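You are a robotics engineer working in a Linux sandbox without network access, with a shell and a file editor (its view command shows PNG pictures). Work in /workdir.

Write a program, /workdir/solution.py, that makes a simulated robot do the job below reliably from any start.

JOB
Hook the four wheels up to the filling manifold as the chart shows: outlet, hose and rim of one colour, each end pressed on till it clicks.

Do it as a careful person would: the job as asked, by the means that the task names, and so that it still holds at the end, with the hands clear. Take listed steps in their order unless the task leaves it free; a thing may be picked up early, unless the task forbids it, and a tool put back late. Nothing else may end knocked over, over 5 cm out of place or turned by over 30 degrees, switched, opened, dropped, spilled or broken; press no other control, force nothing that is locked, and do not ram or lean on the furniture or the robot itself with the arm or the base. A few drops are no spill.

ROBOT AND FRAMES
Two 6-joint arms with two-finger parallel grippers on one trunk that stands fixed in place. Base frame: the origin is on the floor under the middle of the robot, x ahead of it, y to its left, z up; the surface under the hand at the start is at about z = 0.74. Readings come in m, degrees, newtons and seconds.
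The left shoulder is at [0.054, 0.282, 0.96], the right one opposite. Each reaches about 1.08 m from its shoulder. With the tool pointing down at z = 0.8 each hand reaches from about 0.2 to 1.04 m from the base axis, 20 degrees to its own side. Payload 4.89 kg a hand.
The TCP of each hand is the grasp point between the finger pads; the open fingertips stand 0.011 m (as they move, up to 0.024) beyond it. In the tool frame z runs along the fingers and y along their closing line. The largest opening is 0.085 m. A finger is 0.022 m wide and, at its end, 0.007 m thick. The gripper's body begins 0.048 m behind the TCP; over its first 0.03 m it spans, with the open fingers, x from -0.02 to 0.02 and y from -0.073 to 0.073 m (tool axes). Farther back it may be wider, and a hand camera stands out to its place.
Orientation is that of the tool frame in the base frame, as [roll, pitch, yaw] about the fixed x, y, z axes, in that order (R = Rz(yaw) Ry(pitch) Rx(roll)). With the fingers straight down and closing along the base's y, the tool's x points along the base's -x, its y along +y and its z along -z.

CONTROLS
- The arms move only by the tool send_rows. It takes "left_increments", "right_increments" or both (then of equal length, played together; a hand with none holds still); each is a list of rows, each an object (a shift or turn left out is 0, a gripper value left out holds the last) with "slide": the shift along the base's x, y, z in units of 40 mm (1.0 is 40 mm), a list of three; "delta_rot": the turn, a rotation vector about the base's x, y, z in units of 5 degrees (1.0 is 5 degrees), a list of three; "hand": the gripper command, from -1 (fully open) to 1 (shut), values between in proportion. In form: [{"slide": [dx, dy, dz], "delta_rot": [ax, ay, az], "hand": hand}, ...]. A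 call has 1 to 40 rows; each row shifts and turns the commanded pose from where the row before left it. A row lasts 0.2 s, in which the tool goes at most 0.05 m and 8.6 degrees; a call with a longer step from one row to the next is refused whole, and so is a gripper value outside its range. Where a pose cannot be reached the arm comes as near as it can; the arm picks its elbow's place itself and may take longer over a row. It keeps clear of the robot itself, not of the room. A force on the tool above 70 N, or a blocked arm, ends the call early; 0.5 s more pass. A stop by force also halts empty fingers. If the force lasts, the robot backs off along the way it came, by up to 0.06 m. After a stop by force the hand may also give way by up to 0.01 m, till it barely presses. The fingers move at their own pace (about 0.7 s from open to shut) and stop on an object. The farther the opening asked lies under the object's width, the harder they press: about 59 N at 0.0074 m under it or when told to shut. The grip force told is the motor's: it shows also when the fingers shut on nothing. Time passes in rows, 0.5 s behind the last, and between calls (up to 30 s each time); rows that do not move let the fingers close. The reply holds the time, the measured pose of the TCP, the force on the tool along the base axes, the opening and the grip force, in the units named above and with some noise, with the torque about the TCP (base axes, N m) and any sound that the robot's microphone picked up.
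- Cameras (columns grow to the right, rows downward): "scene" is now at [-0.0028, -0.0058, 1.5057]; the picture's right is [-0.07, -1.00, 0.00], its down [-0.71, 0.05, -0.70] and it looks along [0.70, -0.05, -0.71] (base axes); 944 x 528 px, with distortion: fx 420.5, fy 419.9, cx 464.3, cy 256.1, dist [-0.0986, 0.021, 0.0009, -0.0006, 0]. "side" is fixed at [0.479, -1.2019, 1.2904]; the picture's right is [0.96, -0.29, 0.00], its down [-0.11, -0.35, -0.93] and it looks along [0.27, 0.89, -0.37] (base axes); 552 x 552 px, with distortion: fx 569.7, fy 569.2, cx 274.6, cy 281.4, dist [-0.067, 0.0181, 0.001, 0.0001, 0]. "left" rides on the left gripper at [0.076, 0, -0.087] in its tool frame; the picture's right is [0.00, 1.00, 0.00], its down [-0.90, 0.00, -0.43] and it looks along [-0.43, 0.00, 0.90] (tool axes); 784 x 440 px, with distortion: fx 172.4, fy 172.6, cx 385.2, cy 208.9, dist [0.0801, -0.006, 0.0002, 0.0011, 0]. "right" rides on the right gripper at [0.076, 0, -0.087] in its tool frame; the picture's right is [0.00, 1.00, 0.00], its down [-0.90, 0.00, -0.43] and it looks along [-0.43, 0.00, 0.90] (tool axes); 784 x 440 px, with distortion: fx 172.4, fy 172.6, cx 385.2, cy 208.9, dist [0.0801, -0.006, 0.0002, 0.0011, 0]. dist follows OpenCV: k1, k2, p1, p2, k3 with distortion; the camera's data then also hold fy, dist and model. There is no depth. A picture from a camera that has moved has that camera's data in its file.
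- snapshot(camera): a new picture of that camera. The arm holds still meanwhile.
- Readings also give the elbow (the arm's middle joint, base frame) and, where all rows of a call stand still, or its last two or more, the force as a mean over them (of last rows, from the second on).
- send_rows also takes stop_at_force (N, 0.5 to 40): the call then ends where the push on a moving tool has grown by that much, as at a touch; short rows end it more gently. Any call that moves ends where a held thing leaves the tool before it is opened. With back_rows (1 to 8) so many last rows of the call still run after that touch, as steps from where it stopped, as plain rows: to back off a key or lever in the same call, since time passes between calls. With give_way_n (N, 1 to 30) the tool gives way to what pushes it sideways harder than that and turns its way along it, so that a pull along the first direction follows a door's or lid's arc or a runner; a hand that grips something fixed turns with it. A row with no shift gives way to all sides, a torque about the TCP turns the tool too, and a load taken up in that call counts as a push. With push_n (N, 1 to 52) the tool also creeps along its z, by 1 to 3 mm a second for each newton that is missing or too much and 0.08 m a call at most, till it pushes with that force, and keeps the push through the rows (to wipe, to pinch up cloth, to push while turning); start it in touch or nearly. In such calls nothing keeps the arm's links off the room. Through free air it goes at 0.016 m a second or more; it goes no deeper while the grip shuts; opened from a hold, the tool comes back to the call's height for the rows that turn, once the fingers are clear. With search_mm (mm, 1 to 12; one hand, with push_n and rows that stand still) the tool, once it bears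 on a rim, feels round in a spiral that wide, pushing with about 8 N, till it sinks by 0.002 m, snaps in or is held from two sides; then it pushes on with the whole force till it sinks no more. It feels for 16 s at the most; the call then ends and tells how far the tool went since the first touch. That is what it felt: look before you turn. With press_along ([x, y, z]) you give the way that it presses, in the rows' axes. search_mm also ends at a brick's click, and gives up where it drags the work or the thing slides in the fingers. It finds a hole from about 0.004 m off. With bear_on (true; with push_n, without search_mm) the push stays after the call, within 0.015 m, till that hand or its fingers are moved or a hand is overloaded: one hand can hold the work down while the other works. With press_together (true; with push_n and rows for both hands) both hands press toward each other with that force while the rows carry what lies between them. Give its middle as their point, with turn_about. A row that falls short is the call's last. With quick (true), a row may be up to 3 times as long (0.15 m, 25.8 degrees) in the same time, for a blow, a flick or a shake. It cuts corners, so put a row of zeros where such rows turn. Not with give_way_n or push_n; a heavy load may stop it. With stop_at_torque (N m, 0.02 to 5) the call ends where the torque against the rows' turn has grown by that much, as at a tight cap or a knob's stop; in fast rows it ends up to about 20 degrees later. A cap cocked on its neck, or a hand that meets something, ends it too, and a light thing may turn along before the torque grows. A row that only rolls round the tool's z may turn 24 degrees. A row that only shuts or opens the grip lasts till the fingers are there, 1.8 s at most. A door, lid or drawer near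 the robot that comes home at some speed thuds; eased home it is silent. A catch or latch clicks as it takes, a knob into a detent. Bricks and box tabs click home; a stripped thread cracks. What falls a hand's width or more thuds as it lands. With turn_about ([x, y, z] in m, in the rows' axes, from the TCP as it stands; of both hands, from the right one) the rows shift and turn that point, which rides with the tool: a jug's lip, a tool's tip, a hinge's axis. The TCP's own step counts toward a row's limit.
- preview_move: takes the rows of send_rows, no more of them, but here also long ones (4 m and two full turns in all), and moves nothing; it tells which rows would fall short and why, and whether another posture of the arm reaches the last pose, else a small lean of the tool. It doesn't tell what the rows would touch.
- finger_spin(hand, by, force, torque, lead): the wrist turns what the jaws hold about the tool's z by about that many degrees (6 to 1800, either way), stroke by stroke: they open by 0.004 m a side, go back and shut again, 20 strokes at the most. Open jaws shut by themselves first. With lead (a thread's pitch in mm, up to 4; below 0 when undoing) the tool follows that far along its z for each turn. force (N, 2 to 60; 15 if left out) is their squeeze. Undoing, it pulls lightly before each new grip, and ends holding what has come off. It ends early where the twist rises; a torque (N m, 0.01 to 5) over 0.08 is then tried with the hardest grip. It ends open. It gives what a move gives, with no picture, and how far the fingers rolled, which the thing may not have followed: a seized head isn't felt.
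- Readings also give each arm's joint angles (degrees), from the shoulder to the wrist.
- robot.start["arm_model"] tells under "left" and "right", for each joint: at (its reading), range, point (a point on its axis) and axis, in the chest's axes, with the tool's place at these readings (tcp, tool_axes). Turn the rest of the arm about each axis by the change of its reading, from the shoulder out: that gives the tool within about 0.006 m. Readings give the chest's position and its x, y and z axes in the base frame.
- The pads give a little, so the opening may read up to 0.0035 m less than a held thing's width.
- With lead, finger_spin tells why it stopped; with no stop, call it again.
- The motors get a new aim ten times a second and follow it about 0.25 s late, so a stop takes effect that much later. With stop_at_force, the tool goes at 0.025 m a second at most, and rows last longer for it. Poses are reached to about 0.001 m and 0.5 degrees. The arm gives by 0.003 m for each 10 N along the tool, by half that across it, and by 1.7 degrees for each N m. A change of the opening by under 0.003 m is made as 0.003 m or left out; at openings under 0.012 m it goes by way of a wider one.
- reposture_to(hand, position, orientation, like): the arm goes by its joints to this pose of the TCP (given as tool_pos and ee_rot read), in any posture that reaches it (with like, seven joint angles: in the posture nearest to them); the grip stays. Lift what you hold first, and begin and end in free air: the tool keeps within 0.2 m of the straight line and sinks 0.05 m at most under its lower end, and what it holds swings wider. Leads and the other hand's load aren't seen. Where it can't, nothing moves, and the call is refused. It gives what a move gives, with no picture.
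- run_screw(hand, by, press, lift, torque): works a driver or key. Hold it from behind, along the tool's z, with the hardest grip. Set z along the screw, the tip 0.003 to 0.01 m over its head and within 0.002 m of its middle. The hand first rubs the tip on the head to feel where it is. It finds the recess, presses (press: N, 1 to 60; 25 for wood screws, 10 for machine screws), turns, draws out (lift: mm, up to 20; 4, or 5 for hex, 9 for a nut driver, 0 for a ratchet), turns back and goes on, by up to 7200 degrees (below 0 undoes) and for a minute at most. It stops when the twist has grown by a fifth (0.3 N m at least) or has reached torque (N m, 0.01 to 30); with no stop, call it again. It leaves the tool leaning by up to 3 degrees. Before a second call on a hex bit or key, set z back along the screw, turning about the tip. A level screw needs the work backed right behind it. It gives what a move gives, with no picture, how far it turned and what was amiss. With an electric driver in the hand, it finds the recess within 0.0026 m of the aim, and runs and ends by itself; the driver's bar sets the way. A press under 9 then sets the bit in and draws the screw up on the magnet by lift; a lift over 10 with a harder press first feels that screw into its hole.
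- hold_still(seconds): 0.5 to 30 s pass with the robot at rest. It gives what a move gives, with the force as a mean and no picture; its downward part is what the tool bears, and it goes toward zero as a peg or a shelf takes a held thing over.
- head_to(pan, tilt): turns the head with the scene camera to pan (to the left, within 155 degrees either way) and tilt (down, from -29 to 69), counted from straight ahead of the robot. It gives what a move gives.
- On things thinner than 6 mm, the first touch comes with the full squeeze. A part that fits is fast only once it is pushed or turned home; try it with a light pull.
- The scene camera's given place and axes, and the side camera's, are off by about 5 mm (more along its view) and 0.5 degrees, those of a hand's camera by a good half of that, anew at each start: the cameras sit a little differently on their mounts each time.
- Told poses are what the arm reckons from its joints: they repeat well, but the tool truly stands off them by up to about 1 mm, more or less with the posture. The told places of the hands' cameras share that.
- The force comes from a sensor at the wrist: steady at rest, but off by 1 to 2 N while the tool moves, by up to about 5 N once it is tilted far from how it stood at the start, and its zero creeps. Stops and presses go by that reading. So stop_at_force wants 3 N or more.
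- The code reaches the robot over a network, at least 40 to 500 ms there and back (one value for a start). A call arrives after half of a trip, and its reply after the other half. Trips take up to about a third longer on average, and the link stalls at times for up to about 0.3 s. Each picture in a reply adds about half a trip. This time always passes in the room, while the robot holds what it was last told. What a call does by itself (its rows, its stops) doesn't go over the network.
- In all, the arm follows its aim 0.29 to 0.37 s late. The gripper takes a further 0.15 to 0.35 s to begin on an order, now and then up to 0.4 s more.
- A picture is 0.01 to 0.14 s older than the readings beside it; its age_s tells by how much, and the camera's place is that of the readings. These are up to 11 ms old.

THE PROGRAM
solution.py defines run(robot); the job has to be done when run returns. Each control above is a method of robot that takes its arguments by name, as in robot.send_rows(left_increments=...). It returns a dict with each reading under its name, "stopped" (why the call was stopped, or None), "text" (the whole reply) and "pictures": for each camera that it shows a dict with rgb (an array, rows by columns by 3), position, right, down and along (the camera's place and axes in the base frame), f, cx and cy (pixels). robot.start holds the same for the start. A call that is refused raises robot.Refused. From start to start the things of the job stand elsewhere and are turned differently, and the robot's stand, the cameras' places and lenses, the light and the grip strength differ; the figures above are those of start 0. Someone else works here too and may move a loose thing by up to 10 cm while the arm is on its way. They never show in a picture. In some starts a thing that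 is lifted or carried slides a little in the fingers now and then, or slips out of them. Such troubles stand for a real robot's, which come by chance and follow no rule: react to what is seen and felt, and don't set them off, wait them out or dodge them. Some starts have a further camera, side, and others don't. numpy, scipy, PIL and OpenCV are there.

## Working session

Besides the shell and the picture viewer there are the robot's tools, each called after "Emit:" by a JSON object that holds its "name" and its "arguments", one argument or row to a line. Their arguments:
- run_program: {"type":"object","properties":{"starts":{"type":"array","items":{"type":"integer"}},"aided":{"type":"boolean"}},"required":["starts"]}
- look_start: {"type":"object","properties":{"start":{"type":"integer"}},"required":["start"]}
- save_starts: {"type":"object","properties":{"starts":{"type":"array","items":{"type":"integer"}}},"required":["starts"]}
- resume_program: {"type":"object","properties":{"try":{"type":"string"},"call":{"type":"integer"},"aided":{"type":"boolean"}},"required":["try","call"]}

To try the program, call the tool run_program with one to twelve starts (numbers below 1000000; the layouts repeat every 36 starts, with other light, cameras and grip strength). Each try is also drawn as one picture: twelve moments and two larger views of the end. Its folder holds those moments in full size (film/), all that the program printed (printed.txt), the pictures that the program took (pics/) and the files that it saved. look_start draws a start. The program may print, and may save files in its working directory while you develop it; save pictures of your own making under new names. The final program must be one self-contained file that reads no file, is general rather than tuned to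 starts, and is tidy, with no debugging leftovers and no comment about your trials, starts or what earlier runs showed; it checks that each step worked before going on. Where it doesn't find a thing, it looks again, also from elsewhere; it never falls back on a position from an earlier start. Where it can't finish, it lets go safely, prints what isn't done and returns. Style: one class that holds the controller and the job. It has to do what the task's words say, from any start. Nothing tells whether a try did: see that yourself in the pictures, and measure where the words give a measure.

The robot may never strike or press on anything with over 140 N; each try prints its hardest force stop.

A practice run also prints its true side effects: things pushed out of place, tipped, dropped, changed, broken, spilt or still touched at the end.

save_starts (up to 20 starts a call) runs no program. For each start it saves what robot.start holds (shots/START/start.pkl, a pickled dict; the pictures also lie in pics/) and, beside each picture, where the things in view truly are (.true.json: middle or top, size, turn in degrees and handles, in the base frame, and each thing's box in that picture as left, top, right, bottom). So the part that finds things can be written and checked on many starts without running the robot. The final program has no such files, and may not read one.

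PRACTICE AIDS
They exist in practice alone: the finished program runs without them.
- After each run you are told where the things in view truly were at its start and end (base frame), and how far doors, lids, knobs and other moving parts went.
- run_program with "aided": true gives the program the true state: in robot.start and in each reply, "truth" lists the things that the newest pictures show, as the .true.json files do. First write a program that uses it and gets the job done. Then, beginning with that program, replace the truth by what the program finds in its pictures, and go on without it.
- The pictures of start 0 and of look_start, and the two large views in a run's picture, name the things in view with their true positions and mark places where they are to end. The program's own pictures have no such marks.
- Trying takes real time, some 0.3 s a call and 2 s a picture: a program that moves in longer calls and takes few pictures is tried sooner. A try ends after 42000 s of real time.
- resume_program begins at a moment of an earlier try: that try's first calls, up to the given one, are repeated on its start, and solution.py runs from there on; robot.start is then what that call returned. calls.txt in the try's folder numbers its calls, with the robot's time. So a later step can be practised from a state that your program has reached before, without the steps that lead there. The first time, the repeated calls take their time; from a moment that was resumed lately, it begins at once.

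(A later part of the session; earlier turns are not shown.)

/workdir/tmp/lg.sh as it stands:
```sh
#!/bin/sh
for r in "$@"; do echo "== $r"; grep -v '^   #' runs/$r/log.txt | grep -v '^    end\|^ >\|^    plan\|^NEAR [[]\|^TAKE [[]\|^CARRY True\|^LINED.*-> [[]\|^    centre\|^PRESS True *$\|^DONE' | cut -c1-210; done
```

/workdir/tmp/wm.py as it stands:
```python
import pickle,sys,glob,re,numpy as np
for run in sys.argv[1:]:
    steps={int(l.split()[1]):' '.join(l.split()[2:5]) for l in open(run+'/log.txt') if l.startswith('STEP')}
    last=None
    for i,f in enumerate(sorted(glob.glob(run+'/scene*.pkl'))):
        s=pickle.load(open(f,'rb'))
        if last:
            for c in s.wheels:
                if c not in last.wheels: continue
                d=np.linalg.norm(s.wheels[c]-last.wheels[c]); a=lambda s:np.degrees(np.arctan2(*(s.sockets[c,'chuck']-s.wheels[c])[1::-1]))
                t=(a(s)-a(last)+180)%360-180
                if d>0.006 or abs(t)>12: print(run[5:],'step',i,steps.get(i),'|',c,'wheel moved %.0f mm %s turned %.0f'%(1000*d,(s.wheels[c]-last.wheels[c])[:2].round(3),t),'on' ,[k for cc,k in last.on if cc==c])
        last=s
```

```bash
cd /workdir && cat src/a_head.py src/d_arm.py; cat build.sh tmp/dev_tail.py tmp/dev_job.py
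```

```text
"""Hooks four wheels up to a filling manifold: outlet, hose and rim of one colour.

The hand cameras find the outlets, the valves and the hose ends by fitting their known shapes to
pictures from several places. Each end is taken with the tool leaning against its axis, stood
upright over its socket and pressed on until it is heard to snap.
"""
from collections import Counter
from functools import lru_cache
from itertools import permutations, product
from types import SimpleNamespace as Record

import cv2
import numpy as np
from scipy.ndimage import gaussian_filter1d, map_coordinates
from scipy.optimize import least_squares
from scipy.sparse.csgraph import connected_components, dijkstra, minimum_spanning_tree
from scipy.spatial import cKDTree
from scipy.spatial.transform import Rotation

UP = np.array([0.0, 0.0, 1.0])
DOWN = -UP
SIDE = {"left": 1, "right": -1}

# Paint: hue in degrees, hue tolerance as a slope, chroma of the pure paint.
PAINT = {"red": (1, 0.25, 0.60), "yellow": (47, 0.22, 0.62), "green": (138, 0.25, 0.50), "blue": (222, 0.11, 0.54)}
USUAL_GREY = 0.6

# Sizes of the work, in metres.
TABLE = 0.74
TYRE_RADIUS, TYRE_TOP = 0.081, TABLE + 0.046
RIM_RADIUS, RIM_TOP = 0.060, TABLE + 0.042
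VALVE_OFFSET, VALVE_TOP = 0.034, TABLE + 0.078
STEM_LENGTH = 0.056
OUTLET_PITCH, OUTLET_TOP = 0.05, TABLE + 0.068
GRIP_WIDTH, FERRULE_WIDTH, HOSE_WIDTH = 0.018, 0.0104, 0.007

# Hose ends, along their axis from the middle of the coloured grip: parts as (from, to, radius,
# material), the tip, the shoulder between grip and ferrule, the grip's height once it is seated,
# and the least depths that the tip reaches inside its socket at a touch, a light and a firm push.
FITTING = {
    "plug": Record(tip=0.0355, shoulder=-0.0125, seated=OUTLET_TOP + 0.0205, entry=(0.003, 0.0022, 0.005), parts=[
        (-0.032, -0.023, 0.0038, "paint"), (-0.023, -0.0125, 0.0052, "steel"), (-0.0125, 0.0125, 0.0092, "paint"),
        (0.0125, 0.0205, 0.0083, "steel"), (0.0205, 0.0355, 0.0036, "steel")]),
    "chuck": Record(tip=0.0225, shoulder=-0.0105, seated=VALVE_TOP + 0.013, entry=(0.0016, 0.0004, 0.0018), parts=[
        (-0.03, -0.021, 0.0038, "paint"), (-0.021, -0.0105, 0.0052, "steel"), (-0.0105, 0.0105, 0.0092, "paint"),
        (0.0105, 0.022, 0.0085, "brass")]),
}
ENDS = list(product(PAINT, FITTING))
INNER_HOSE, OUTER_HOSE = 0.30, 0.44

CARRY = TABLE + 0.165
GOOD_FIT = 0.45
APPROACH = 0.055
OPEN, LET_GO = 0.085, 0.032
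ROW_SHIFT, ROW_TURN = 0.035, 8.0

# The hand camera as built, in the tool frame: its place and its right, down and along axes.
CAMERA_PLACE = np.array([0.0757, 0.0, -0.0862])
CAMERA_AXES = np.array([[0, 1, 0], [-0.9027, 0, -0.4303], [-0.4303, 0, 0.9027]])

# Straight edges of the open gripper's outline on its +y side, in the tool frame.
GRIPPER_EDGES = np.array([
    [[0.00778, 0.04354, 0.01196], [0.0081, 0.04946, 0.01183]],
    [[-0.00638, 0.04298, 0.01178], [0.00586, 0.04308, 0.01202]],
    [[-0.01325, 0.04381, -0.0227], [-0.01355, 0.04411, 0.00785]],
    [[0.0181, 0.02117, -0.05858], [0.01787, 0.03015, -0.0481]],
    [[0.00801, 0.00914, -0.04697], [0.00794, 0.01521, -0.04693]],
    [[0.00486, 0.00182, -0.04693], [0.00758, 0.00732, -0.04695]],
    [[0.00838, 0.05089, 0.01009], [0.00842, 0.0509, 0.00493]],
])


# ---------------------------------------------------------------- geometry

def unit(v):
    v = np.asarray(v, float)
    return v / max(np.linalg.norm(v), 1e-12)


def level(azimuth):
    """The horizontal unit vector at an azimuth in degrees."""
    return np.array([np.cos(np.radians(azimuth)), np.sin(np.radians(azimuth)), 0.0])


def azimuth_of(v):
    return np.degrees(np.arctan2(v[1], v[0]))


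def wrap(angle):
    return (angle + 180) % 360 - 180


def turn(axis, degrees):
    return Rotation.from_rotvec(unit(axis) * np.radians(degrees)).as_matrix()


def frame(z, toward_x):
    """The rotation with this z axis whose x axis lies as near as it can to toward_x."""
    z = unit(z)
    x = unit(toward_x - z * (z @ toward_x))
    return np.column_stack([x, np.cross(z, x), z])


def across(axis):
    """Two unit vectors square to the axis; the first is the one that points most upward."""
    return frame(axis, UP if abs(axis[2]) < 0.999 else level(0)).T[:2]


def at_height(point, z):
    return np.array([point[0], point[1], z])


CIRCLE = np.column_stack([np.cos(np.arange(16) * np.pi / 8), np.sin(np.arange(16) * np.pi / 8)])
DIRECTIONS = np.array([np.sqrt(1 - z * z) * level(137.508 * i) + z * UP for i, z in enumerate(np.linspace(-1, 1, 500))])


def cone(origin, axis, start, end, radius, end_radius=None):
    """Points on both end circles of a round part."""
    ring = 1.013 * CIRCLE @ across(axis)
    return np.vstack([origin + axis * start + ring * radius, origin + axis * end + ring * (end_radius or radius)])


def finger_reach(opening):
    """How far the fingertips stand beyond the TCP."""
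    return 0.024 - 0.013 * (max(opening - 0.01, 0) / 0.075) ** 2


def gripper_blocks(opening):
    """The gripper as blocks in the tool frame, each (z, x from, x to, y from, y to) at both its ends."""
    w, tip = opening / 2, finger_reach(opening)
    knee = -0.068 - 0.6 * (0.024 - tip)
    finger = [
        [(tip, -0.011, 0.011, w, w + 0.007), (tip - 0.0375, -0.011, 0.011, w, w + 0.007)],
        [(tip - 0.007, -0.009, 0.009, w + 0.005, w + 0.012), (tip - 0.042, -0.011, 0.011, w + 0.005, w + 0.015)],
        [(tip - 0.041, -0.014, 0.014, w, w + 0.032), (knee, -0.014, 0.014, 0.03, 0.069 + 0.05 * w)],
        [(tip - 0.043, -0.0195, 0.0195, w, w + 0.014), (-0.062, -0.0195, 0.0195, 0.007, 0.03)],
        [(knee, -0.014, 0.014, 0.03, 0.069), (-0.095, -0.014, 0.014, 0.03, 0.045 + 0.5 * w)],
    ]
    mirrored = [[(z, x0, x1, -y1, -y0) for z, x0, x1, y0, y1 in block] for block in finger]
    return finger + mirrored + [
        [(-0.048, -0.014, 0.014, -0.022, 0.022), (-0.092, -0.022, 0.022, -0.04, 0.04)],
        [(-0.092, -0.036, 0.036, -0.036, 0.036), (-0.16, -0.036, 0.036, -0.036, 0.036)],
        [(-0.08, -0.061, -0.035, -0.019, 0.019), (-0.126, -0.061, -0.035, -0.019, 0.019)],
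        [(-0.08, 0.068, 0.092, -0.021, 0.021), (-0.12, 0.04, 0.102, -0.021, 0.021)],
    ]


def block_points(block, spacing):
    """A grid of points through a block."""
    ends = np.array(block)
    counts = [int(size / spacing) + 2 for size in
              (np.ptp(ends[:, 0]), np.max(ends[:, 2] - ends[:, 1]), np.max(ends[:, 4] - ends[:, 3]))]
    s, u, v = (g.ravel() for g in np.meshgrid(*(np.linspace(0, 1, n) for n in counts)))
    z, x0, x1, y0, y1 = (ends[0] + s[:, None] * (ends[1] - ends[0])).T
    return np.column_stack([x0 + u * (x1 - x0), y0 + v * (y1 - y0), z])


# ---------------------------------------------------------------- the arms

def leaning(azimuth, lean):
    """The tool pointing down with its camera looking toward an azimuth, leaning that way by some degrees."""
    return turn(UP, azimuth) @ turn((0, 1, 0), -lean) @ np.diag([-1.0, 1.0, -1.0])


def posture(hand, position, rotation):
    """The arm at a pose: its wrist angles, the middles of its wrist joints and the reach it has to spare."""
    side, z = SIDE[hand], rotation[:, 2]
    last = position - 0.2418 * z
    from_base = last - (0.06, 0.42 * side, 0.96)
    heading = azimuth_of(from_base) + side * np.degrees(np.arcsin(min(0.134 / np.hypot(*from_base[:2]), 1)))
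    ahead, left = level(heading), level(heading + 90)
    link = unit(np.cross(z, left))
    middle = last - 0.1 * link
    span = np.hypot((from_base - 0.1 * link) @ ahead, middle[2] - 0.96)
    angles = np.degrees([np.radians(heading), np.arctan2(link[2], link @ ahead), np.arcsin(z @ left),
                         np.arctan2(np.cross(link, rotation[:, 0]) @ z, -link @ rotation[:, 0])])
    return Record(angles=angles, joints=np.array([last, middle, middle + 0.127 * side * left]), spare=0.817 - span)


def wrist_rotation(angles):
    """The tool's rotation at the wrist angles that posture gives."""
    heading, pitch, sway, roll = angles
    return (Rotation.from_euler("ZYX", [heading, -pitch, sway], degrees=True).as_matrix()
            @ turn(UP, roll) @ np.diag([-1.0, 1.0, -1.0]))


def reachable(hand, position, rotation, spare=0.012):
    arm = posture(hand, position, rotation)
    _, pitch, sway, roll = arm.angles
    return arm.spare > spare and abs(pitch) < 95 and -72 < sway * SIDE[hand] < 51 and abs(roll) < 168


def within_reach(hand, pose):
    """The pose, drawn in toward the shoulder as far as the arm's reach asks."""
    position, rotation = pose
    inward = unit(np.array([0.06, 0.42 * SIDE[hand], position[2]]) - position)
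    for _ in range(60):
        if posture(hand, position, rotation).spare > 0.014:
            break
        position = position + 0.01 * inward
    return position, rotation


def between(hand, start, end, step):
    """Poses from one to another, a row apart, with the wrist's joints turning evenly."""
    first, last = posture(hand, *start).angles, posture(hand, *end).angles
    count = 1 + int(max(np.linalg.norm(end[0] - start[0]) / step, np.abs(last - first).sum() / ROW_TURN))
    return [(start[0] + (end[0] - start[0]) * part, wrist_rotation(first + (last - first) * part))
            for part in np.arange(1, count + 1) / count]


def path_through(hand, poses, step):
    """Poses a row apart that lead through some given ones."""
    return poses[:1] + [pose for start, end in zip(poses, poses[1:]) for pose in between(hand, start, end, step)]


def nearest(poses, pose):
    """The index of the one among some poses that is most like a given one."""
    return np.argmin([np.linalg.norm(position - pose[0]) + 0.05 * np.linalg.norm(rotation - pose[1])
                      for position, rotation in poses])


def rows_through(poses):
    return [{"slide": ((p1 - p0) / 0.04).tolist(),
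             "delta_rot": (Rotation.from_matrix(r1 @ r0.T).as_rotvec(degrees=True) / 5).tolist()}
            for (p0, r0), (p1, r1) in zip(poses, poses[1:])]


def grip_value(opening):
    return float(np.interp(opening, [0, 0.0195, 0.0405, OPEN], [1, 0.55, 0.05, -1]))
#!/bin/sh
cd /workdir
if [ "$1" = final ]; then cat src/*.py > solution.py; else cat src/*.py tmp/dev_tail.py tmp/dev_job.py > solution.py; [ -n "$1" ] && echo "$1" >> solution.py; fi
python -c "exec(open('solution.py').read())"


import pickle as _pk, time as _tm
class _Proxy:
    def __init__(s, robot):
        s._r = robot; s.start = robot.start; s.Refused = robot.Refused
        s.truth = {}; s._f = open('calls.pkl', 'wb'); s._n = 0; s._save('start', {}, robot.start)
    def _save(s, name, kw, r):
        q = dict(r)
        if q.get('pictures'): q['pictures'] = {k: {a: b for a, b in p.items() if a != 'rgb'} for k, p in q['pictures'].items()}
        _pk.dump((name, kw, q), s._f); s._f.flush()
    def __getattr__(s, name):
        def call(**kw):
            s._n += 1
            try:
                r = getattr(s._r, name)(**kw)
            except s.Refused as e:
                LOG('   #%d REFUSED' % s._n, name, e); s._save(name, kw, {'refused': str(e)}); raise
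            s._save(name, kw, r)
            if 'truth' in r and name == 'snapshot': s.truth.update({t['name']: t for t in r['truth']})
            if name == 'snapshot': LOG('   #%d snap' % s._n, kw['camera'])
            else:
                known = ('time_s', 'left_', 'right_', 'chest', 'head', 'left joints', 'right joints', 'stopped')
                extra = [l[:110] for l in r['text'].split('\n') if l and not l.startswith(known)]
                for h in ('left', 'right'):
                    if h + '_increments' in kw:
                        LOG('   #%d' % s._n, h[0], 't%.0f' % r['time_s'], len(kw[h + '_increments']), {k: v for k, v in kw.items() if 'incr' not in k} or '', r[h + '_tool_pos'], 'F', r[h + '_force'], 'w', r[h + '_gripper_width'], (r['stopped'] or '')[:60], extra or '')
            return r
        return call
_logf = None
def LOG(*a):
    if _logf: print(*a, file=_logf, flush=True)
_run = run
def run(robot):
    global _logf
    np.set_printoptions(precision=4, suppress=True, linewidth=200)
    _logf = open('log.txt', 'w'); t0 = _tm.time()
    try:
        _run(_Proxy(robot))
    finally:
        LOG('real', _tm.time() - t0, 'cpu', _tm.process_time())


def _brief(p):
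    if not p: return None
    if not hasattr(p,'grasp'): return '%s %s %s RESEAT cost %.1f az %.0f'%(p.hand,p.fit.colour,p.fit.kind,p.cost,p.seating.azimuth)
    s='%s %s %s cost %.1f | grasp c%.1f slant %d open %.3f az %.0f at %s'%(p.hand,p.fit.colour,p.fit.kind,p.cost,p.grasp.cost,p.grasp.slant,getattr(p.grasp,'opening',0),facing(p.grasp.pose),p.fit.middle.round(2))
    if getattr(p,"seating",None): return s+' | seat az %.0f c%.1f | hang %s land %s'%(p.seating.azimuth,p.seating.cost,len(p.lift)>1,p.landing[:2].round(2))
    return s+' beyond %.2f | hang %s to %s az %.0f'%(p.fit.beyond,len(p.lift)>1,p.goal[0].round(2),facing(p.goal))
def _fit(f): return f and '%s %s m%.2f'%(f.middle.round(4),f.axis.round(2),getattr(f,'misfit',0))
def _truth(job,colour,kind):
    t=getattr(job.robot,'truth',{}).get(colour+(' hose plug' if kind=='plug' else ' valve chuck'))
    return t and (t['centre'],t['tilt'])
def _centre(f,kind): return f.middle+f.axis*(0.0065 if kind=='plug' else 0.001)
def _wrap(name,after):
    f=getattr(WheelHookUp,name)
    def g(self,*a,**k):
        if name not in('next_plan','find_hoses'): LOG(' >',name)
        r=f(self,*a,**k); after(self,r,*a); return r
    setattr(WheelHookUp,name,g)
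def _wrapf(name,after):
    f=globals()[name]
    def g(*a,**k):
        t=_tm.process_time(); r=f(*a,**k); after(r,_tm.process_time()-t,*a); return r
    globals()[name]=g
def _side(job):
    if FILM: job.robot.snapshot(camera='side' if 'side' in job.robot.start['pictures'] else 'scene')
def _surveyed(job,r):
    LOG('SURVEY',r,'on',' '.join(c[0]+k[0] for c,k in sorted(job.scene.on)),{' '.join(k) if isinstance(k,tuple) else k:v for k,v in job.setbacks.items() if v})
    for (c,k),f in job.scene.ends.items(): LOG('    end',c,k,_fit(f),'centre',_centre(f,k).round(3),_truth(job,c,k))
    job._n=getattr(job,'_n',0)+1; _pk.dump(job.scene,open('scene%02d.pkl'%job._n,'wb')); _side(job)
def _lined(job,r,plan,held):
    LOG('LINED',_fit(held),'->',_fit(r),'socket',job.scene.sockets[plan.fit.colour,plan.fit.kind])
    if r:
        p,R=job.pose(plan.hand); LOG('    centre',(p+R@_centre(r,plan.fit.kind)).round(4),_truth(job,plan.fit.colour,plan.fit.kind))
    _side(job)
FILM=False
_wrap('survey',_surveyed)
_wrapf('press_plan',lambda r,t,s,f,*a:LOG('    plan %.1fs'%t,f.colour,f.kind,_brief(r)))
_wrapf('shift_plan',lambda r,t,s,c,*a:LOG('    plan %.1fs'%t,c,'shift',_brief(r)))
_wrap('reseat',lambda j,r,*a:LOG('RESEATED',r))
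_wrap('find_hoses',lambda j,r,*a:r or LOG('INCOMPLETE',len(a[0]),[c+' '+k for c in PAINT for k in FITTING if (c,k) not in j.scene.on and (c,k) not in j.scene.ends]))
_wrap('next_plan',lambda j,r:LOG('STEP',j._n if hasattr(j,'_n') else 0,_brief(r)))
_wrap('take',lambda j,r,p:(LOG('TAKE',_fit(r),j.width(p.hand)),_side(j)))
_wrap('carry',lambda j,r,*a:(LOG('CARRY',r),_side(j)))
_wrap('line_up',_lined)
_wrap('press_on',lambda j,r,*a:(LOG('PRESS',r,[e for e,s in j.pressed.items() if not s.snapped] or ''),_side(j)))
_wrap('leave',lambda j,r,*a:_side(j))
_wrap('withdraw',lambda j,r,*a:None)
_wrap('retrace',lambda j,r,*a:LOG('RETRACED'))
_wrap('give_back',lambda j,r,*a:LOG('GAVE BACK'))
_wrap('lay_anew',lambda j,r,*a:LOG('LAID'))
_wrap('put_on',lambda j,r,*a:LOG('DONE' if r else 'FAILED'))
_wrapf('refit',lambda r,t,v,s,f:LOG('NEAR',_fit(r),r and (1000*(r.middle-f.middle)).round(1)))
```

```bash
cd /workdir && tmp/lg.sh 029_start85 | sed 's/SURVEY True on/S/; s/{.*//' | cut -c1-200 | head -70; cat tmp/replay.py; cat tmp/st.sh
```

```text
== 029_start85
S  
STEP 1 left blue plug cost 3.3 | grasp c2.2 slant 55 open 0.027 az -89 at [ 0.73 -0.01  0.75] | seat az -110 c0.0 | hang False land [ 0.72 -0.23]
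S bp 
STEP 2 right blue chuck cost 0.5 | grasp c0.0 slant 45 open 0.036 az 47 at [ 0.73 -0.24  0.76] | seat az 90 c0.0 | hang False land [ 0.8  -0.02]
S bc bp 
STEP 3 right green chuck cost 1.5 | grasp c0.1 slant 45 open 0.036 az 91 at [ 0.69 -0.39  0.75] | seat az 110 c0.0 | hang False land [0.69 0.01]
S bc bp gc 
STEP 4 left green plug cost 1.9 | grasp c0.8 slant 45 open 0.027 az -81 at [0.7  0.05 0.75] | seat az 0 c0.0 | hang False land [ 0.82 -0.26]
S bc bp gc gp 
STEP 5 left yellow chuck cost 5.5 | grasp c0.2 slant 45 open 0.036 az 84 at [0.74 0.1  0.75] | seat az -100 c0.0 | hang True land [0.7 0. ]
PRESS True [('yellow', 'chuck')]
S bc bp gc gp yc 
STEP 6 left yellow chuck RESEAT cost 0.4 az -20
RESEATED False
S bc bp gc gp yc 
STEP 7 left yellow chuck RESEAT cost 0.1 az -100
RESEATED False
INCOMPLETE 8 ['yellow chuck']
INCOMPLETE 14 ['yellow chuck']
S bc bp gc gp 
STEP 8 left red hose cost 2.5 | grasp c0.7 slant 90 open 0.036 az -89 at [0.69 0.31 0.74] beyond 0.06 | hang False to [0.68 0.49 0.78] az -90
LAID
INCOMPLETE 8 ['yellow chuck']
INCOMPLETE 14 ['yellow chuck']
S bc bp gc gp 
STEP 9 right yellow hose cost 4.2 | grasp c0.1 slant 90 open 0.036 az 23 at [ 0.74 -0.03  0.77] beyond 0.06 | hang False to [ 0.68 -0.48  0.77] az 90
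CARRY False
RETRACED
LAID
INCOMPLETE 8 ['yellow plug', 'yellow chuck']
INCOMPLETE 14 ['yellow plug', 'yellow chuck']
S bc bp gc gp 
STEP 10 left red chuck cost 3.0 | grasp c0.1 slant 45 open 0.036 az 86 at [0.66 0.05 0.75] | seat az 90 c0.0 | hang False land [0.68 0.44]
INCOMPLETE 8 ['yellow plug', 'yellow chuck']
INCOMPLETE 14 ['yellow plug', 'yellow chuck']
S bc bp gc gp rc 
STEP 11 left red plug cost 0.7 | grasp c0.2 slant 45 open 0.036 az -90 at [0.67 0.49 0.75] | seat az 30 c0.0 | hang False land [0.81 0.21]
INCOMPLETE 8 ['yellow plug', 'yellow chuck']
INCOMPLETE 14 ['yellow plug', 'yellow chuck']
S bc bp gc gp rc rp 
STEP 12 None
INCOMPLETE 8 ['yellow plug', 'yellow chuck']
INCOMPLETE 14 ['yellow plug', 'yellow chuck']
S bc bp gc gp rc rp 
STEP 13 None
INCOMPLETE 8 ['yellow plug', 'yellow chuck']
INCOMPLETE 14 ['yellow plug', 'yellow chuck']
S bc bp gc gp rc rp 
STEP 14 None
INCOMPLETE 8 ['yellow plug', 'yellow chuck']
INCOMPLETE 14 ['yellow plug', 'yellow chuck']
S bc bp gc gp rc rp 
STEP 15 None
INCOMPLETE 8 ['yellow plug', 'yellow chuck']
INCOMPLETE 14 ['yellow plug', 'yellow chuck']
S bc bp gc gp rc rp 
STEP 16 None
INCOMPLETE 8 ['yellow plug', 'yellow chuck']
INCOMPLETE 14 ['yellow plug', 'yellow chuck']
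S bc bp gc gp rc rp 
STEP 17 None
real 2664.9835653305054 cpu 243.603646502
import sys; sys.path.insert(0,'tmp')
from dev import *
run,a,b,piece=sys.argv[1],int(sys.argv[2]),int(sys.argv[3]),int(sys.argv[4])
C=calls(run,images=False)
seq=[(i,n,kw) for i,(n,kw,r) in enumerate(C) if a<=i<=b and n=='send_rows']
open('solution.py','w').write('''import numpy as np
SEQ=%r
def run(robot):
    for i,n,kw in SEQ:
        keys=[k for k in kw if 'incr' in k]; h=keys[0].split('_')[0]; N=len(kw[keys[0]])
        for f in range(0,N,%d):
            r=robot.send_rows(**{k:(v[f:f+%d] if k in keys else v) for k,v in kw.items()})
            print(i,f,r[h+'_tool_pos'],r[h+'_force'],r[h+'_moment'],r['stopped'],'thud' in r['text'])
            if N>3: robot.snapshot(camera='scene')
'''%(seq,piece,piece))
#!/bin/sh
# st.sh run step [laststep]
awk "/^STEP $2 /{p=1} /^STEP $((${3:-$2}+1)) /{p=0} /^ > survey/{s=1} /^SURVEY/{s=0} p&&!s" /workdir/runs/$1/log.txt | grep -v 'snap [lrs]\|^    plan' | sed "s/{'stop_at_force': \([0-9]*\)}/<\1/; s/stopped in row \([0-9]*\) ([a-z]* hand): the force.*changed/STOP \1/" | cut -c1-170
```

```bash
cd /workdir && grep -n -E "#(32[0-9]|33[0-9]|34[0-9]|35[0-2]) |^ >|STEP" runs/029_start85/log.txt | awk -F: '$1>0' | sed -n '/#320 /,/#352 /p' | cut -c1-220
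```

```text
534:   #320 snap left
535:   #321 snap right
536:   #322 l t967 9  [0.7226, 0.472, 1.1004] F [0.4, 0.0, 0.5] w 0.0851  
537:   #322 r t967 9  [0.7231, -0.472, 1.1008] F [-0.2, -1.6, -1.0] w 0.0851  
538:   #323 snap left
539:   #324 snap right
541:   #325 l t978 5  [0.8164, 0.4409, 1.1001] F [0.6, -0.4, -0.6] w 0.0851  
542:   #325 r t978 5  [0.8171, -0.4414, 1.1001] F [0.3, -0.9, -0.8] w 0.0851  
543:   #326 snap left
544:   #327 snap right
545:   #328 l t982 10  [0.7204, 0.1481, 1.1002] F [0.6, -0.1, -0.1] w 0.0851  
546:   #328 r t982 10  [0.7196, -0.1472, 1.0997] F [0.6, -2.0, -0.9] w 0.0851  
547:   #329 snap left
548:   #330 snap right
549:   #331 l t986 11  [0.611, 0.3709, 1.1001] F [-0.2, 0.3, 0.5] w 0.0851  
550:   #331 r t986 11  [0.6101, -0.372, 1.0995] F [-1.2, -2.7, 0.4] w 0.0851  
551:   #332 snap left
552:   #333 snap right
554:   #334 l t1002 13  [0.5201, 0.6599, 1.0996] F [-0.1, -0.1, 0.2] w 0.0851  
555:   #334 r t1002 13  [0.5206, -0.6597, 1.0999] F [0.4, -0.7, -0.9] w 0.0851  
562:STEP 9 right yellow hose cost 4.2 | grasp c0.1 slant 90 open 0.036 az 23 at [ 0.74 -0.03  0.77] beyond 0.06 | hang False to [ 0.68 -0.48  0.77] az 90
563: > lay_anew
564: > take
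565:   #335 r t1016 21  [0.705, -0.0436, 1.0995] F [-1.9, -2.5, -0.8] w 0.0353  
566:   #336 r t1028 9 {'stop_at_force': 6} [0.7054, -0.0451, 0.8231] F [-2.1, -2.6, -0.5] w 0.0353  
567:   #337 r t1030 2 {'stop_at_force': 6} [0.7193, -0.0394, 0.7935] F [-1.9, -2.7, -0.7] w 0.0353  
568:   #338 r t1032 7 {'stop_at_force': 7} [0.7286, -0.0346, 0.7748] F [-2.2, -3.0, -1.1] w 0.0353  
569:   #339 r t1034 1  [0.7286, -0.0347, 0.7748] F [-2.1, -3.0, -0.9] w 0.0056  
571: > carry
572:   #340 r t1042 7 {'stop_at_force': 5} [0.7335, -0.0326, 0.9367] F [-0.1, -1.9, -2.0] w 0.0056  
573:   #341 r t1052 31 {'stop_at_force': 5} [0.6956, -0.2509, 0.9362] F [2.2, 1.4, -3.8] w 0.0056 stopped in row 14 (right hand): the force on the tool change 
574:   #342 r t1054 3  [0.7007, -0.2179, 0.9372] F [0.4, -2.0, -1.8] w 0.0056  
575:   #343 r t1056 20 {'stop_at_force': 5} [0.6966, -0.2452, 0.9361] F [1.5, 0.9, -3.1] w 0.0056 stopped in row 3 (right hand): the force on the tool changed 
577: > retrace
578:   #344 r t1071 16 {'stop_at_force': 9} [0.7199, -0.0395, 0.8029] F [-1.6, -3.1, -0.5] w 0.0056  
579:   #345 r t1073 2 {'stop_at_force': 4} [0.7286, -0.0349, 0.7778] F [-2.2, -3.1, -0.4] w 0.0056  
580:   #346 r t1075 1  [0.7286, -0.035, 0.7778] F [-2.4, -3.1, 0.0] w 0.0316  
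581:   #347 r t1077 6  [0.7286, -0.0351, 0.8181] F [-2.2, -3.3, -1.2] w 0.0316  
584: > withdraw
585:   #348 r t1089 10 {'stop_at_force': 5} [0.7289, -0.0347, 1.0992] F [-2.3, -3.4, -2.3] w 0.0316  
586:   #349 r t1091 7  [0.6801, -0.2201, 1.1] F [-0.4, -2.9, -0.4] w 0.0316  ['heard: thud, thud']
587: > survey
588:   #350 l t1095 16  [0.5307, 0.2578, 1.1] F [-0.4, 0.6, 0.8] w 0.0851  ['heard: thud, thud, thud']
589:   #350 r t1095 16  [0.5312, -0.2579, 1.0999] F [-0.7, -2.4, -0.4] w 0.0851  ['heard: thud, thud, thud']
590:   #351 snap left
591:   #352 snap right
```

```bash
cd /workdir && python tmp/replay.py 029_start85 340 350 40 && sed -i "s/if N>3: robot.snapshot(camera='scene')/robot.snapshot(camera='scene'); robot.snapshot(camera='right')/" solution.py && tail -8 solution.py | cut -c1-200; tmp/st.sh 029_start85 5 7 | head -130
```

```text
STEP 5 left yellow chuck cost 5.5 | grasp c0.2 slant 45 open 0.036 az 84 at [0.74 0.1  0.75] | seat az -100 c0.0 | hang True land [0.7 0. ]
 > put_on
 > take
   #187 l t526 30  [0.7382, 0.1074, 1.1] F [0.0, -0.5, 0.7] w 0.0356  
   #188 l t538 9 <6 [0.7369, 0.1085, 0.821] F [0.0, -0.7, 0.9] w 0.0356  
   #189 l t541 2 <6 [0.7366, 0.1086, 0.7876] F [0.4, -0.1, 1.3] w 0.0356  
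NEAR [0.7357 0.0986 0.7492] [-0.12 -0.99  0.  ] m0.10 [-0.1 -0.5  0. ]
   #191 l t543 7 <7 [0.7366, 0.1076, 0.766] F [0.3, -0.3, 0.7] w 0.0356  
   #192 l t545 1  [0.7367, 0.1076, 0.7661] F [0.3, -0.3, 0.8] w 0.0179  
TAKE [-0.0055  0.      0.0184] [0.71 0.   0.7 ] m0.00 0.0179
 > carry
   #193 l t568 27 <5 [0.7847, 0.4408, 1.1309] F [-0.4, -0.1, -0.6] w 0.0179  
   #194 l t596 40 <5 [0.8313, 0.0735, 0.9978] F [0.0, -0.3, -0.3] w 0.0179  
   #195 l t599 4 <5 [0.8691, 0.0915, 0.9687] F [0.0, 0.1, 0.0] w 0.0179  
CARRY True
 > line_up
   #196 l t604 9 <7 [0.9331, 0.1086, 0.9043] F [0.2, -0.2, 0.5] w 0.0179  
   #198 l t608 6 <7 [0.8839, 0.1172, 0.9031] F [0.4, -0.5, 0.1] w 0.0179  
LINED [-0.0055  0.      0.0184] [0.71 0.   0.7 ] m0.00 -> [-0.0067  0.      0.0171] [0.71 0.   0.7 ] m0.00 socket [0.9065 0.096  0.818 ]
    centre [0.8809 0.1006 0.8948] None
 > press_on
   #200 l t610 5  [0.909, 0.1119, 0.8784] F [-0.3, -0.3, 0.4] w 0.0179  
   #201 l t612 2 <5 [0.9102, 0.1132, 0.8511] F [0.4, -0.3, 0.3] w 0.0179  
   #202 l t614 3  [0.9102, 0.1132, 0.8512] F [0.1, -0.3, 0.3] w 0.0179  
   #203 l t616 7 <8 [0.9098, 0.1126, 0.8475] F [0.4, -0.8, 0.9] w 0.0179 STOP 7  
   #204 l t632 5 {'push_n': 10, 'search_mm': 5, 'press_along': [-0.0, -0.0, -1.0]} [0.8982, 0.1115, 0.8452] F [3.1, -4.6, 9.8] w 0.0179  ['the left tool went since the fi
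   #205 l t634 4  [0.8988, 0.1112, 0.8456] F [2.2, -3.4, 9.8] w 0.0179  
   #206 l t636 4  [0.8988, 0.1112, 0.8456] F [0.8, -0.9, 13.9] w 0.0179  
   #207 l t637 4  [0.8991, 0.1114, 0.8451] F [-0.3, -0.6, 18.6] w 0.0179  
   #208 l t639 4  [0.8995, 0.1109, 0.8444] F [-1.0, -1.6, 22.9] w 0.0179  
   #209 l t640 4  [0.8994, 0.111, 0.8442] F [-0.6, -0.9, 28.1] w 0.0179  
   #210 l t642 4  [0.8996, 0.1113, 0.8436] F [-1.3, -0.9, 32.6] w 0.0179  
   #211 l t644 4  [0.8993, 0.1107, 0.8426] F [-2.7, -1.9, 37.0] w 0.0179  
   #212 l t645 4  [0.899, 0.1097, 0.8395] F [-1.6, -2.6, 35.6] w 0.0179  
   #213 l t647 4  [0.8991, 0.1101, 0.8349] F [1.3, -1.5, 32.2] w 0.0179  
   #214 l t649 7  [0.8986, 0.1097, 0.8354] F [7.4, -1.5, 3.5] w 0.0179  
   #215 l t651 4  [0.899, 0.1096, 0.8353] F [5.2, -1.4, 1.4] w 0.0179  
   #216 l t652 4  [0.8993, 0.1094, 0.8355] F [0.8, 2.1, -0.1] w 0.0179  
PRESS True [('yellow', 'chuck')]
 > leave
   #217 l t654 1  [0.8991, 0.1083, 0.8353] F [-0.2, 0.1, 0.2] w 0.0316  
   #218 l t660 6 <8 [0.911, 0.1781, 0.9161] F [-0.1, -0.4, 0.2] w 0.0316  
DONE
 > withdraw
   #219 l t668 7 <5 [0.8533, 0.1937, 1.0998] F [0.1, -0.4, 0.4] w 0.0316  
   #220 l t674 27  [0.6793, 0.2193, 1.0998] F [0.3, 0.4, 0.3] w 0.0316  
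SURVEY True on bc bp gc gp yc {}
    end red plug [0.6922 0.362  0.7492] [0.06 1.   0.  ] m0.18 centre [0.693 0.368 0.749] None
    end red chuck [ 0.6681 -0.1197  0.7492] [ 0. -1. -0.] m0.24 centre [ 0.668 -0.121  0.749] None
    end yellow plug [ 0.704  -0.0549  0.7543] [-0.86 -0.41 -0.32] m0.18 centre [ 0.698 -0.058  0.752] None
STEP 6 left yellow chuck RESEAT cost 0.4 az -20
 > reseat
   #234 l t704 19  [0.8366, 0.1178, 1.0993] F [-0.9, 0.7, 0.6] w 0.0563  
   #235 l t716 10 <6 [0.8865, 0.1, 0.8711] F [-2.8, 1.7, -0.1] w 0.0563  
   #236 l t717 3  [0.8867, 0.0998, 0.8712] F [-2.2, 1.4, 0.4] w 0.0563  
   #237 l t719 1  [0.887, 0.1, 0.8715] F [-0.1, 1.1, 3.1] w 0.0059  
   #238 l t721 1  [0.8866, 0.1001, 0.8708] F [-1.2, -0.2, 1.4] w 0.0319  
   #239 l t722 4  [0.8869, 0.0998, 0.868] F [-0.6, 0.1, 1.3] w 0.0319  
   #240 l t725 1  [0.8867, 0.1003, 0.8692] F [-0.5, -0.3, 3.5] w 0.0017  
   #241 l t726 1  [0.8868, 0.1002, 0.8683] F [-0.9, 0.3, 0.9] w 0.0319  
   #242 l t728 4  [0.8869, 0.1001, 0.8653] F [-0.6, 0.5, 0.8] w 0.0319  
   #243 l t730 1  [0.8869, 0.1002, 0.8652] F [-0.5, 0.3, 0.8] w 0.002  
   #244 l t731 1  [0.8869, 0.1002, 0.8652] F [-0.7, 0.1, 0.9] w 0.0319  
   #245 l t733 4  [0.8869, 0.1002, 0.8621] F [-0.5, 0.0, 0.6] w 0.0319  
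 > leave
   #246 l t734 1  [0.8869, 0.1002, 0.8622] F [-0.4, 0.3, 0.6] w 0.0319  
   #247 l t739 6 <8 [0.8213, 0.1237, 0.9419] F [-0.6, 0.2, 0.8] w 0.0319  
RESEATED False
 > withdraw
   #248 l t747 6 <5 [0.8214, 0.1234, 1.1001] F [-0.7, 0.1, 0.4] w 0.0319  
   #249 l t749 8  [0.6797, 0.2208, 1.1007] F [-0.2, 0.7, 0.4] w 0.0319  
SURVEY True on bc bp gc gp yc {'yellow chuck': 1}
    end red plug [0.6921 0.3622 0.7492] [0.06 1.   0.  ] m0.17 centre [0.692 0.369 0.749] None
    end red chuck [ 0.668  -0.1197  0.7492] [ 0. -1. -0.] m0.24 centre [ 0.668 -0.121  0.749] None
    end yellow plug [ 0.7063 -0.0555  0.7523] [-0.85 -0.45 -0.28] m0.18 centre [ 0.701 -0.058  0.75 ] None
STEP 7 left yellow chuck RESEAT cost 0.1 az -100
 > reseat
   #263 l t780 22  [0.8585, 0.1747, 1.1002] F [-0.2, -0.1, 0.8] w 0.0563  
   #264 l t792 10 <6 [0.8965, 0.1051, 0.8712] F [-0.1, -0.3, 0.5] w 0.056  
   #265 l t793 3  [0.8965, 0.1052, 0.8712] F [0.1, -0.3, 0.6] w 0.056  
   #266 l t795 1  [0.8965, 0.1052, 0.8712] F [-0.1, -0.3, 0.5] w 0.0011  
   #267 l t797 1  [0.8965, 0.1052, 0.8712] F [0.1, -0.5, 0.5] w 0.0319  
   #268 l t798 4  [0.8966, 0.1053, 0.8679] F [0.1, -0.5, 0.7] w 0.0319  
   #269 l t800 1  [0.8966, 0.1053, 0.8679] F [0.2, -0.7, 0.4] w 0.0025  
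   #270 l t801 1  [0.8966, 0.1053, 0.8679] F [0.1, -0.4, 0.9] w 0.0319  
   #271 l t803 4  [0.8968, 0.1054, 0.865] F [0.4, -0.5, 1.4] w 0.0325  
   #272 l t805 1  [0.8968, 0.1054, 0.865] F [-0.4, -0.7, 0.6] w 0.0025  
   #273 l t806 1  [0.8967, 0.1054, 0.865] F [-0.2, -0.6, 0.8] w 0.0316  
   #274 l t808 4  [0.8967, 0.1055, 0.862] F [0.3, -0.3, 0.5] w 0.0316  
 > leave
   #275 l t809 1  [0.8966, 0.1055, 0.862] F [0.4, 0.2, 1.0] w 0.0316  
   #276 l t814 6 <8 [0.9085, 0.1742, 0.9421] F [-0.2, -0.5, 0.2] w 0.0316  
RESEATED False
 > withdraw
   #277 l t822 6 <5 [0.8609, 0.1883, 1.1004] F [0.5, -0.1, 0.2] w 0.0316  
   #278 l t828 27  [0.6795, 0.2191, 1.1007] F [0.4, 0.0, 0.3] w 0.0316  
SURVEY True on bc bp gc gp {'yellow chuck': 2}
    end red plug [0.6929 0.3619 0.7492] [0.06 1.   0.  ] m0.15 centre [0.693 0.368 0.749] None
    end red chuck [ 0.6675 -0.1203  0.7492] [ 0.01 -1.   -0.  ] m0.22 centre [ 0.667 -0.121  0.749] None
    end yellow plug [ 0.7031 -0.0558  0.7519] [-0.84 -0.48 -0.26] m0.18 centre [ 0.698 -0.059  0.75 ] NoneTraceback (most recent call last):
  File "/workdir/tmp/replay.py", line 4, in <module>
    C=calls(run,images=False)
  File "/workdir/tmp/dev.py", line 4, in calls
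    out=[]; f=open(f'{run}/calls.pkl','rb')
              ~~~~^^^^^^^^^^^^^^^^^^^^^^^^^
FileNotFoundError: [Errno 2] No such file or directory: '029_start85/calls.pkl'
```

Emit:
{"name": "resume_program", "arguments": {
  "try": "029_start85",
  "call": 339
}}

```text
start 85: the program crashed; ended at 1035 s after 0 calls; force stops 0; side effects: fh yellow hose is still touched; picture: runs/030_start85/film.png
truly, at the start (base frame, m): red filling hose middle [0.678, 0.12, 0.744]; red hose plug middle [0.692, 0.369, 0.749], turned -176.0 degrees; red valve chuck middle [0.668, -0.121, 0.749], turned -179.0 degrees; green filling hose middle [0.693, -0.153, 0.744]; green hose plug middle [0.693, 0.096, 0.749], turned -173.0 degrees; green valve chuck middle [0.694, -0.394, 0.749], turned -176.0 degrees; yellow filling hose middle [0.76, 0.266, 0.745]; yellow hose plug middle [0.784, 0.443, 0.749], turned 179.0 degrees; yellow valve chuck middle [0.735, 0.097, 0.749], turned -179.0 degrees; blue filling hose middle [0.734, -0.18, 0.745]; blue hose plug middle [0.726, -0.002, 0.749], turned -169.0 degrees; blue valve chuck middle [0.737, -0.352, 0.749], turned -173.0 degrees; green-rimmed wheel middle [0.855, -0.265, 0.779], turned -90.0 degrees; red-rimmed wheel middle [0.843, 0.268, 0.78], turned -90.0 degrees; yellow-rimmed wheel middle [0.94, 0.094, 0.779], turned -93.0 degrees; blue-rimmed wheel middle [0.95, -0.098, 0.779], turned -90.0 degrees
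truly, at the end (base frame, m): red filling hose middle [0.669, 0.287, 0.747]; red hose plug middle [0.677, 0.536, 0.749], turned -3.0 degrees; red valve chuck middle [0.659, 0.046, 0.749], turned 177.0 degrees; green filling hose middle [0.811, -0.165, 0.951]; green hose plug middle [0.8, -0.075, 0.822], turned 0.0 degrees; green valve chuck middle [0.82, -0.265, 0.83], turned -70.0 degrees; yellow filling hose middle [0.839, -0.002, 0.821]; yellow hose plug middle [0.692, -0.05, 0.751], turned 89.0 degrees; yellow valve chuck middle [0.909, 0.085, 0.83], turned 71.0 degrees; blue filling hose middle [0.855, -0.067, 0.919]; blue hose plug middle [0.8, -0.025, 0.822], turned -110.0 degrees; blue valve chuck middle [0.916, -0.098, 0.83], turned -23.0 degrees; blue-rimmed wheel middle [0.95, -0.098, 0.779], turned -90.0 degrees; yellow-rimmed wheel middle [0.93, 0.093, 0.779], turned -96.0 degrees; green-rimmed wheel middle [0.854, -0.265, 0.779], turned -90.0 degrees; red-rimmed wheel middle [0.84, 0.226, 0.779], turned -53.0 degrees
Traceback (most recent call last):
  File "solution.py", line 1767, in run
    _run(_Proxy(robot))
    ~~~~^^^^^^^^^^^^^^^
  File "solution.py", line 1728, in run
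    WheelHookUp(robot).work()
    ~~~~~~~~~~~^^^^^^^
  File "solution.py", line 1307, in __init__
    picture = robot.start["pictures"][hand]
              ~~~~~~~~~~~~~~~~~~~~~~~^^^^^^
KeyError: 'left'
```

```bash
cd /workdir && python tmp/replay.py runs/029_start85 340 350 40 && sed -i "s/if N>3: robot.snapshot(camera='scene')/robot.snapshot(camera='scene'); robot.snapshot(camera='right')/" solution.py && tail -3 solution.py | cut -c1-200; python tmp/wm.py runs/029_start*
```

```text
029_start102 step 8 left red chuck | red wheel moved 8 mm [-0.008 -0.001] turned -1 on []
029_start103 step 10 left red hose | red wheel moved 65 mm [-0.055 -0.033] turned 47 on ['chuck']
029_start114 step 3 left red chuck | red wheel moved 8 mm [-0.008 -0.001] turned -1 on ['plug']
029_start114 step 7 right blue chuck | blue wheel moved 12 mm [-0.012  0.001] turned -1 on []
029_start120 step 14 right blue chuck | blue wheel moved 11 mm [-0.01  -0.003] turned 3 on []
029_start120 step 21 left yellow hose | yellow wheel moved 20 mm [-0.02  -0.003] turned 17 on ['chuck']
029_start120 step 21 left yellow hose | blue wheel moved 15 mm [-0.014  0.004] turned -13 on ['plug', 'chuck']
029_start120 step 22 left yellow hose | yellow wheel moved 25 mm [-0.024 -0.006] turned 22 on ['chuck']
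029_start123 step 3 left yellow chuck | yellow wheel moved 13 mm [-0.008  0.011] turned 2 on ['plug']
029_start132 step 5 right green chuck | green wheel moved 9 mm [-0.009  0.003] turned 2 on []
029_start37 step 2 right blue chuck | blue wheel moved 9 mm [-0.009  0.001] turned 2 on ['plug']
029_start37 step 6 left yellow chuck | yellow wheel moved 6 mm [-0.006 -0.003] turned -4 on []
029_start37 step 8 left red chuck | red wheel moved 6 mm [-0.005  0.004] turned 3 on []
029_start41 step 4 left red chuck | red wheel moved 8 mm [-0.008 -0.   ] turned 2 on []
029_start41 step 10 left green chuck | green wheel moved 9 mm [-0.005  0.007] turned -6 on []
029_start85 step 5 left yellow chuck | red wheel moved 43 mm [-0.003 -0.043] turned 36 on []
029_start85 step 5 left yellow chuck | yellow wheel moved 10 mm [-0.01  -0.001] turned -2 on []
029_start86 step 3 left yellow chuck | yellow wheel moved 13 mm [-0.012  0.005] turned 1 on ['plug']
029_start98 step 11 right blue hose | green wheel moved 37 mm [-0.037  0.003] turned -36 on ['chuck', 'plug']
029_start98 step 12 right blue chuck | green wheel moved 94 mm [-0.045  0.083] turned -91 on ['chuck', 'plug']
029_start98 step 14 right blue chuck | blue wheel moved 8 mm [-0.006  0.005] turned -0 on []Traceback (most recent call last):
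  File "/workdir/tmp/replay.py", line 4, in <module>
    C=calls(run,images=False)
  File "/workdir/tmp/dev.py", line 13, in calls
    else: fn=files[k]; k+=1; assert cam in fn
             ~~~~~^^^
IndexError: list index out of range
```

```bash
cd /workdir && cat tmp/dev.py
```

```text
import pickle,glob,cv2,os,sys,time,numpy as np
np.set_printoptions(precision=4,suppress=True,linewidth=200)
def calls(run,images=True):
    out=[]; f=open(f'{run}/calls.pkl','rb')
    while True:
        try: out.append(pickle.load(f))
        except EOFError: break
    files=sorted(x for x in glob.glob(f'{run}/pics/*.png') if not os.path.basename(x).startswith('000'))
    k=0
    for name,kw,r in out:
        for cam,p in (r.get('pictures') or {}).items():
            if name=='start': fn=f'{run}/pics/000_{cam}.png'
            else: fn=files[k]; k+=1; assert cam in fn
            p['file']=fn
            if images and os.path.exists(fn): p['rgb']=cv2.imread(fn)[:,:,::-1].copy()
    return out
def shots(run):
    """list of (camera, picture, last readings, truth)"""
    res=[]; last=None
    for i,(name,kw,r) in enumerate(calls(run)):
        if name!='snapshot' and 'refused' not in r: last=r
        for cam,p in (r.get('pictures') or {}).items():
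            p['call']=i; res.append((cam,p,last,{t['name']:t for t in r.get('truth',[])}))
    return res
def source(*parts):
    return ''.join(open(f).read() for f in sorted(glob.glob('/workdir/src/*.py')) if not parts or os.path.basename(f)[0] in parts)
def views_of(run,G):
    """all hand views of a run with truth"""
    S=shots(run); H=[s for s in S if s[0] in ('left','right')]; C={}
    for h in ('left','right'):
        own=[s for s in H if s[0]==h]; p,r=own[0][1],own[0][2]
        C[h]=(G['camera_mount']([s[1] for s in own[:4] if s[2][h+'_gripper_width']>0.084]),G['tool_rotation'](p).T@(p['position']-r[h+'_tool_pos']))
    V=[]
    for h,p,r,T in H:
        v=G['make_view'](p,*C[h],r[h+'_gripper_width']); v.truth=T; v.hand=h; v.rgb=p['rgb']; v.call=p['call']; v.opening=r[h+'_gripper_width']; V.append(v)
    return V
def scene_of(V,G):
    R=G['Record']; W={c:G['find_wheel'](V,c) for c in G['PAINT']}; m=G['find_manifold'](V,W)
    s=R(wheels=W,manifold=m,on=set(),sockets={},ends={},hoses={})
    for c in W: s.sockets[c,'plug']=m.outlets[c]; s.sockets[c,'chuck']=G['find_valve'](V,c,W[c])
    return s
BGR={'red':(0,0,255),'yellow':(0,200,230),'green':(0,170,0),'blue':(255,100,0)}
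def plan_picture(scene,clouds,fits,sc=600):
    im=np.full((int(0.95*sc),int(1.4*sc),3),255,np.uint8)
    top=lambda p:(int((0.7-p[1])*sc),int((1.2-p[0])*sc)); side=lambda p:(int((0.7-p[1])*sc),int((0.93-(p[2]-0.74))*sc))
    for c,w in scene.wheels.items(): cv2.circle(im,top(w),int(0.081*sc),(160,160,160),1)
    for (c,k),p in scene.sockets.items(): cv2.circle(im,top(p),4,BGR[c],1)
    for c,P in clouds.items():
        for p in P:
            for f in (top,side): cv2.circle(im,f(p),1,BGR[c],-1)
    for f in fits:
        for g in (top,side): cv2.arrowedLine(im,g(f.middle-0.02*f.axis),g(f.middle+0.035*f.axis),(0,0,0) if f.kind=='plug' else (255,0,255),1,tipLength=0.3)
    return im
def fit_picture(G,views,fits,size=170,half=0.05):
    rows=[]
    for f in fits:
        row=[]
        for v in views:
            uv=G['project'](v,f.middle)[0]; r=max(8,half*172/max((f.middle-v.place)@v.axes[2],0.03)*1.2); k=size/2/r
            A=np.array([[k,0,size/2-k*uv[0]],[0,k,size/2-k*uv[1]]]); im=cv2.warpAffine(v.rgb[:,:,::-1].copy(),A,(size,size),flags=cv2.INTER_CUBIC)
            for pts,_ in G['fitting_solids'](f.colour,f.kind,f.middle,f.axis):
                q=G['project'](v,pts)@A[:,:2].T+A[:,2]
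                cv2.polylines(im,[cv2.convexHull(np.clip(q,-2000,2000).round().astype(np.int32))],True,(255,0,255),1)
            cv2.putText(im,'%s %.2f'%(f.kind,f.misfit),(2,12),0,0.4,(0,0,0),1); row.append(im)
        rows.append(np.hstack(row))
    return np.vstack(rows)
def load_survey(f,G,count=None):
    P,M,s,T=pickle.load(open(f if '/' in f else 'tmp/sv/%s.pkl'%f,'rb')); V=[]
    for h in M:
        M[h][0].gain=float(G['USUAL_GREY']/np.median([cv2.imread(p['file'])[:220].max(2)/255 for c,p in P[:8] if c==h]))
    for h,p in P[:count]:
        rgb=cv2.imread(p['file'])[:,:,::-1].copy(); v=G['make_view'](dict(p,rgb=rgb),*M[h],0.085); v.rgb=rgb; v.hand=h; V.append(v)
    return V,s,T
def tname(c,k): return c+(' hose plug' if k=='plug' else ' valve chuck')
```

```bash
cd /workdir && python - <<'E'
s=open('tmp/dev.py').read()
s=s.replace("            else: fn=files[k]; k+=1; assert cam in fn","            elif k>=len(files): fn=''\n            else: fn=files[k]; k+=1; assert cam in fn")
open('tmp/dev.py','w').write(s)
s=open('tmp/replay.py').read()
s=s.replace("if N>3: robot.snapshot(camera='scene')","if N>3: robot.snapshot(camera='scene'); robot.snapshot(camera=h)")
open('tmp/replay.py','w').write(s)
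E
python tmp/replay.py runs/029_start85 340 350 40 && tail -3 solution.py | cut -c1-200
```

```text
            r=robot.send_rows(**{k:(v[f:f+40] if k in keys else v) for k,v in kw.items()})
            print(i,f,r[h+'_tool_pos'],r[h+'_force'],r[h+'_moment'],r['stopped'],'thud' in r['text'])
            if N>3: robot.snapshot(camera='scene'); robot.snapshot(camera=h)
```

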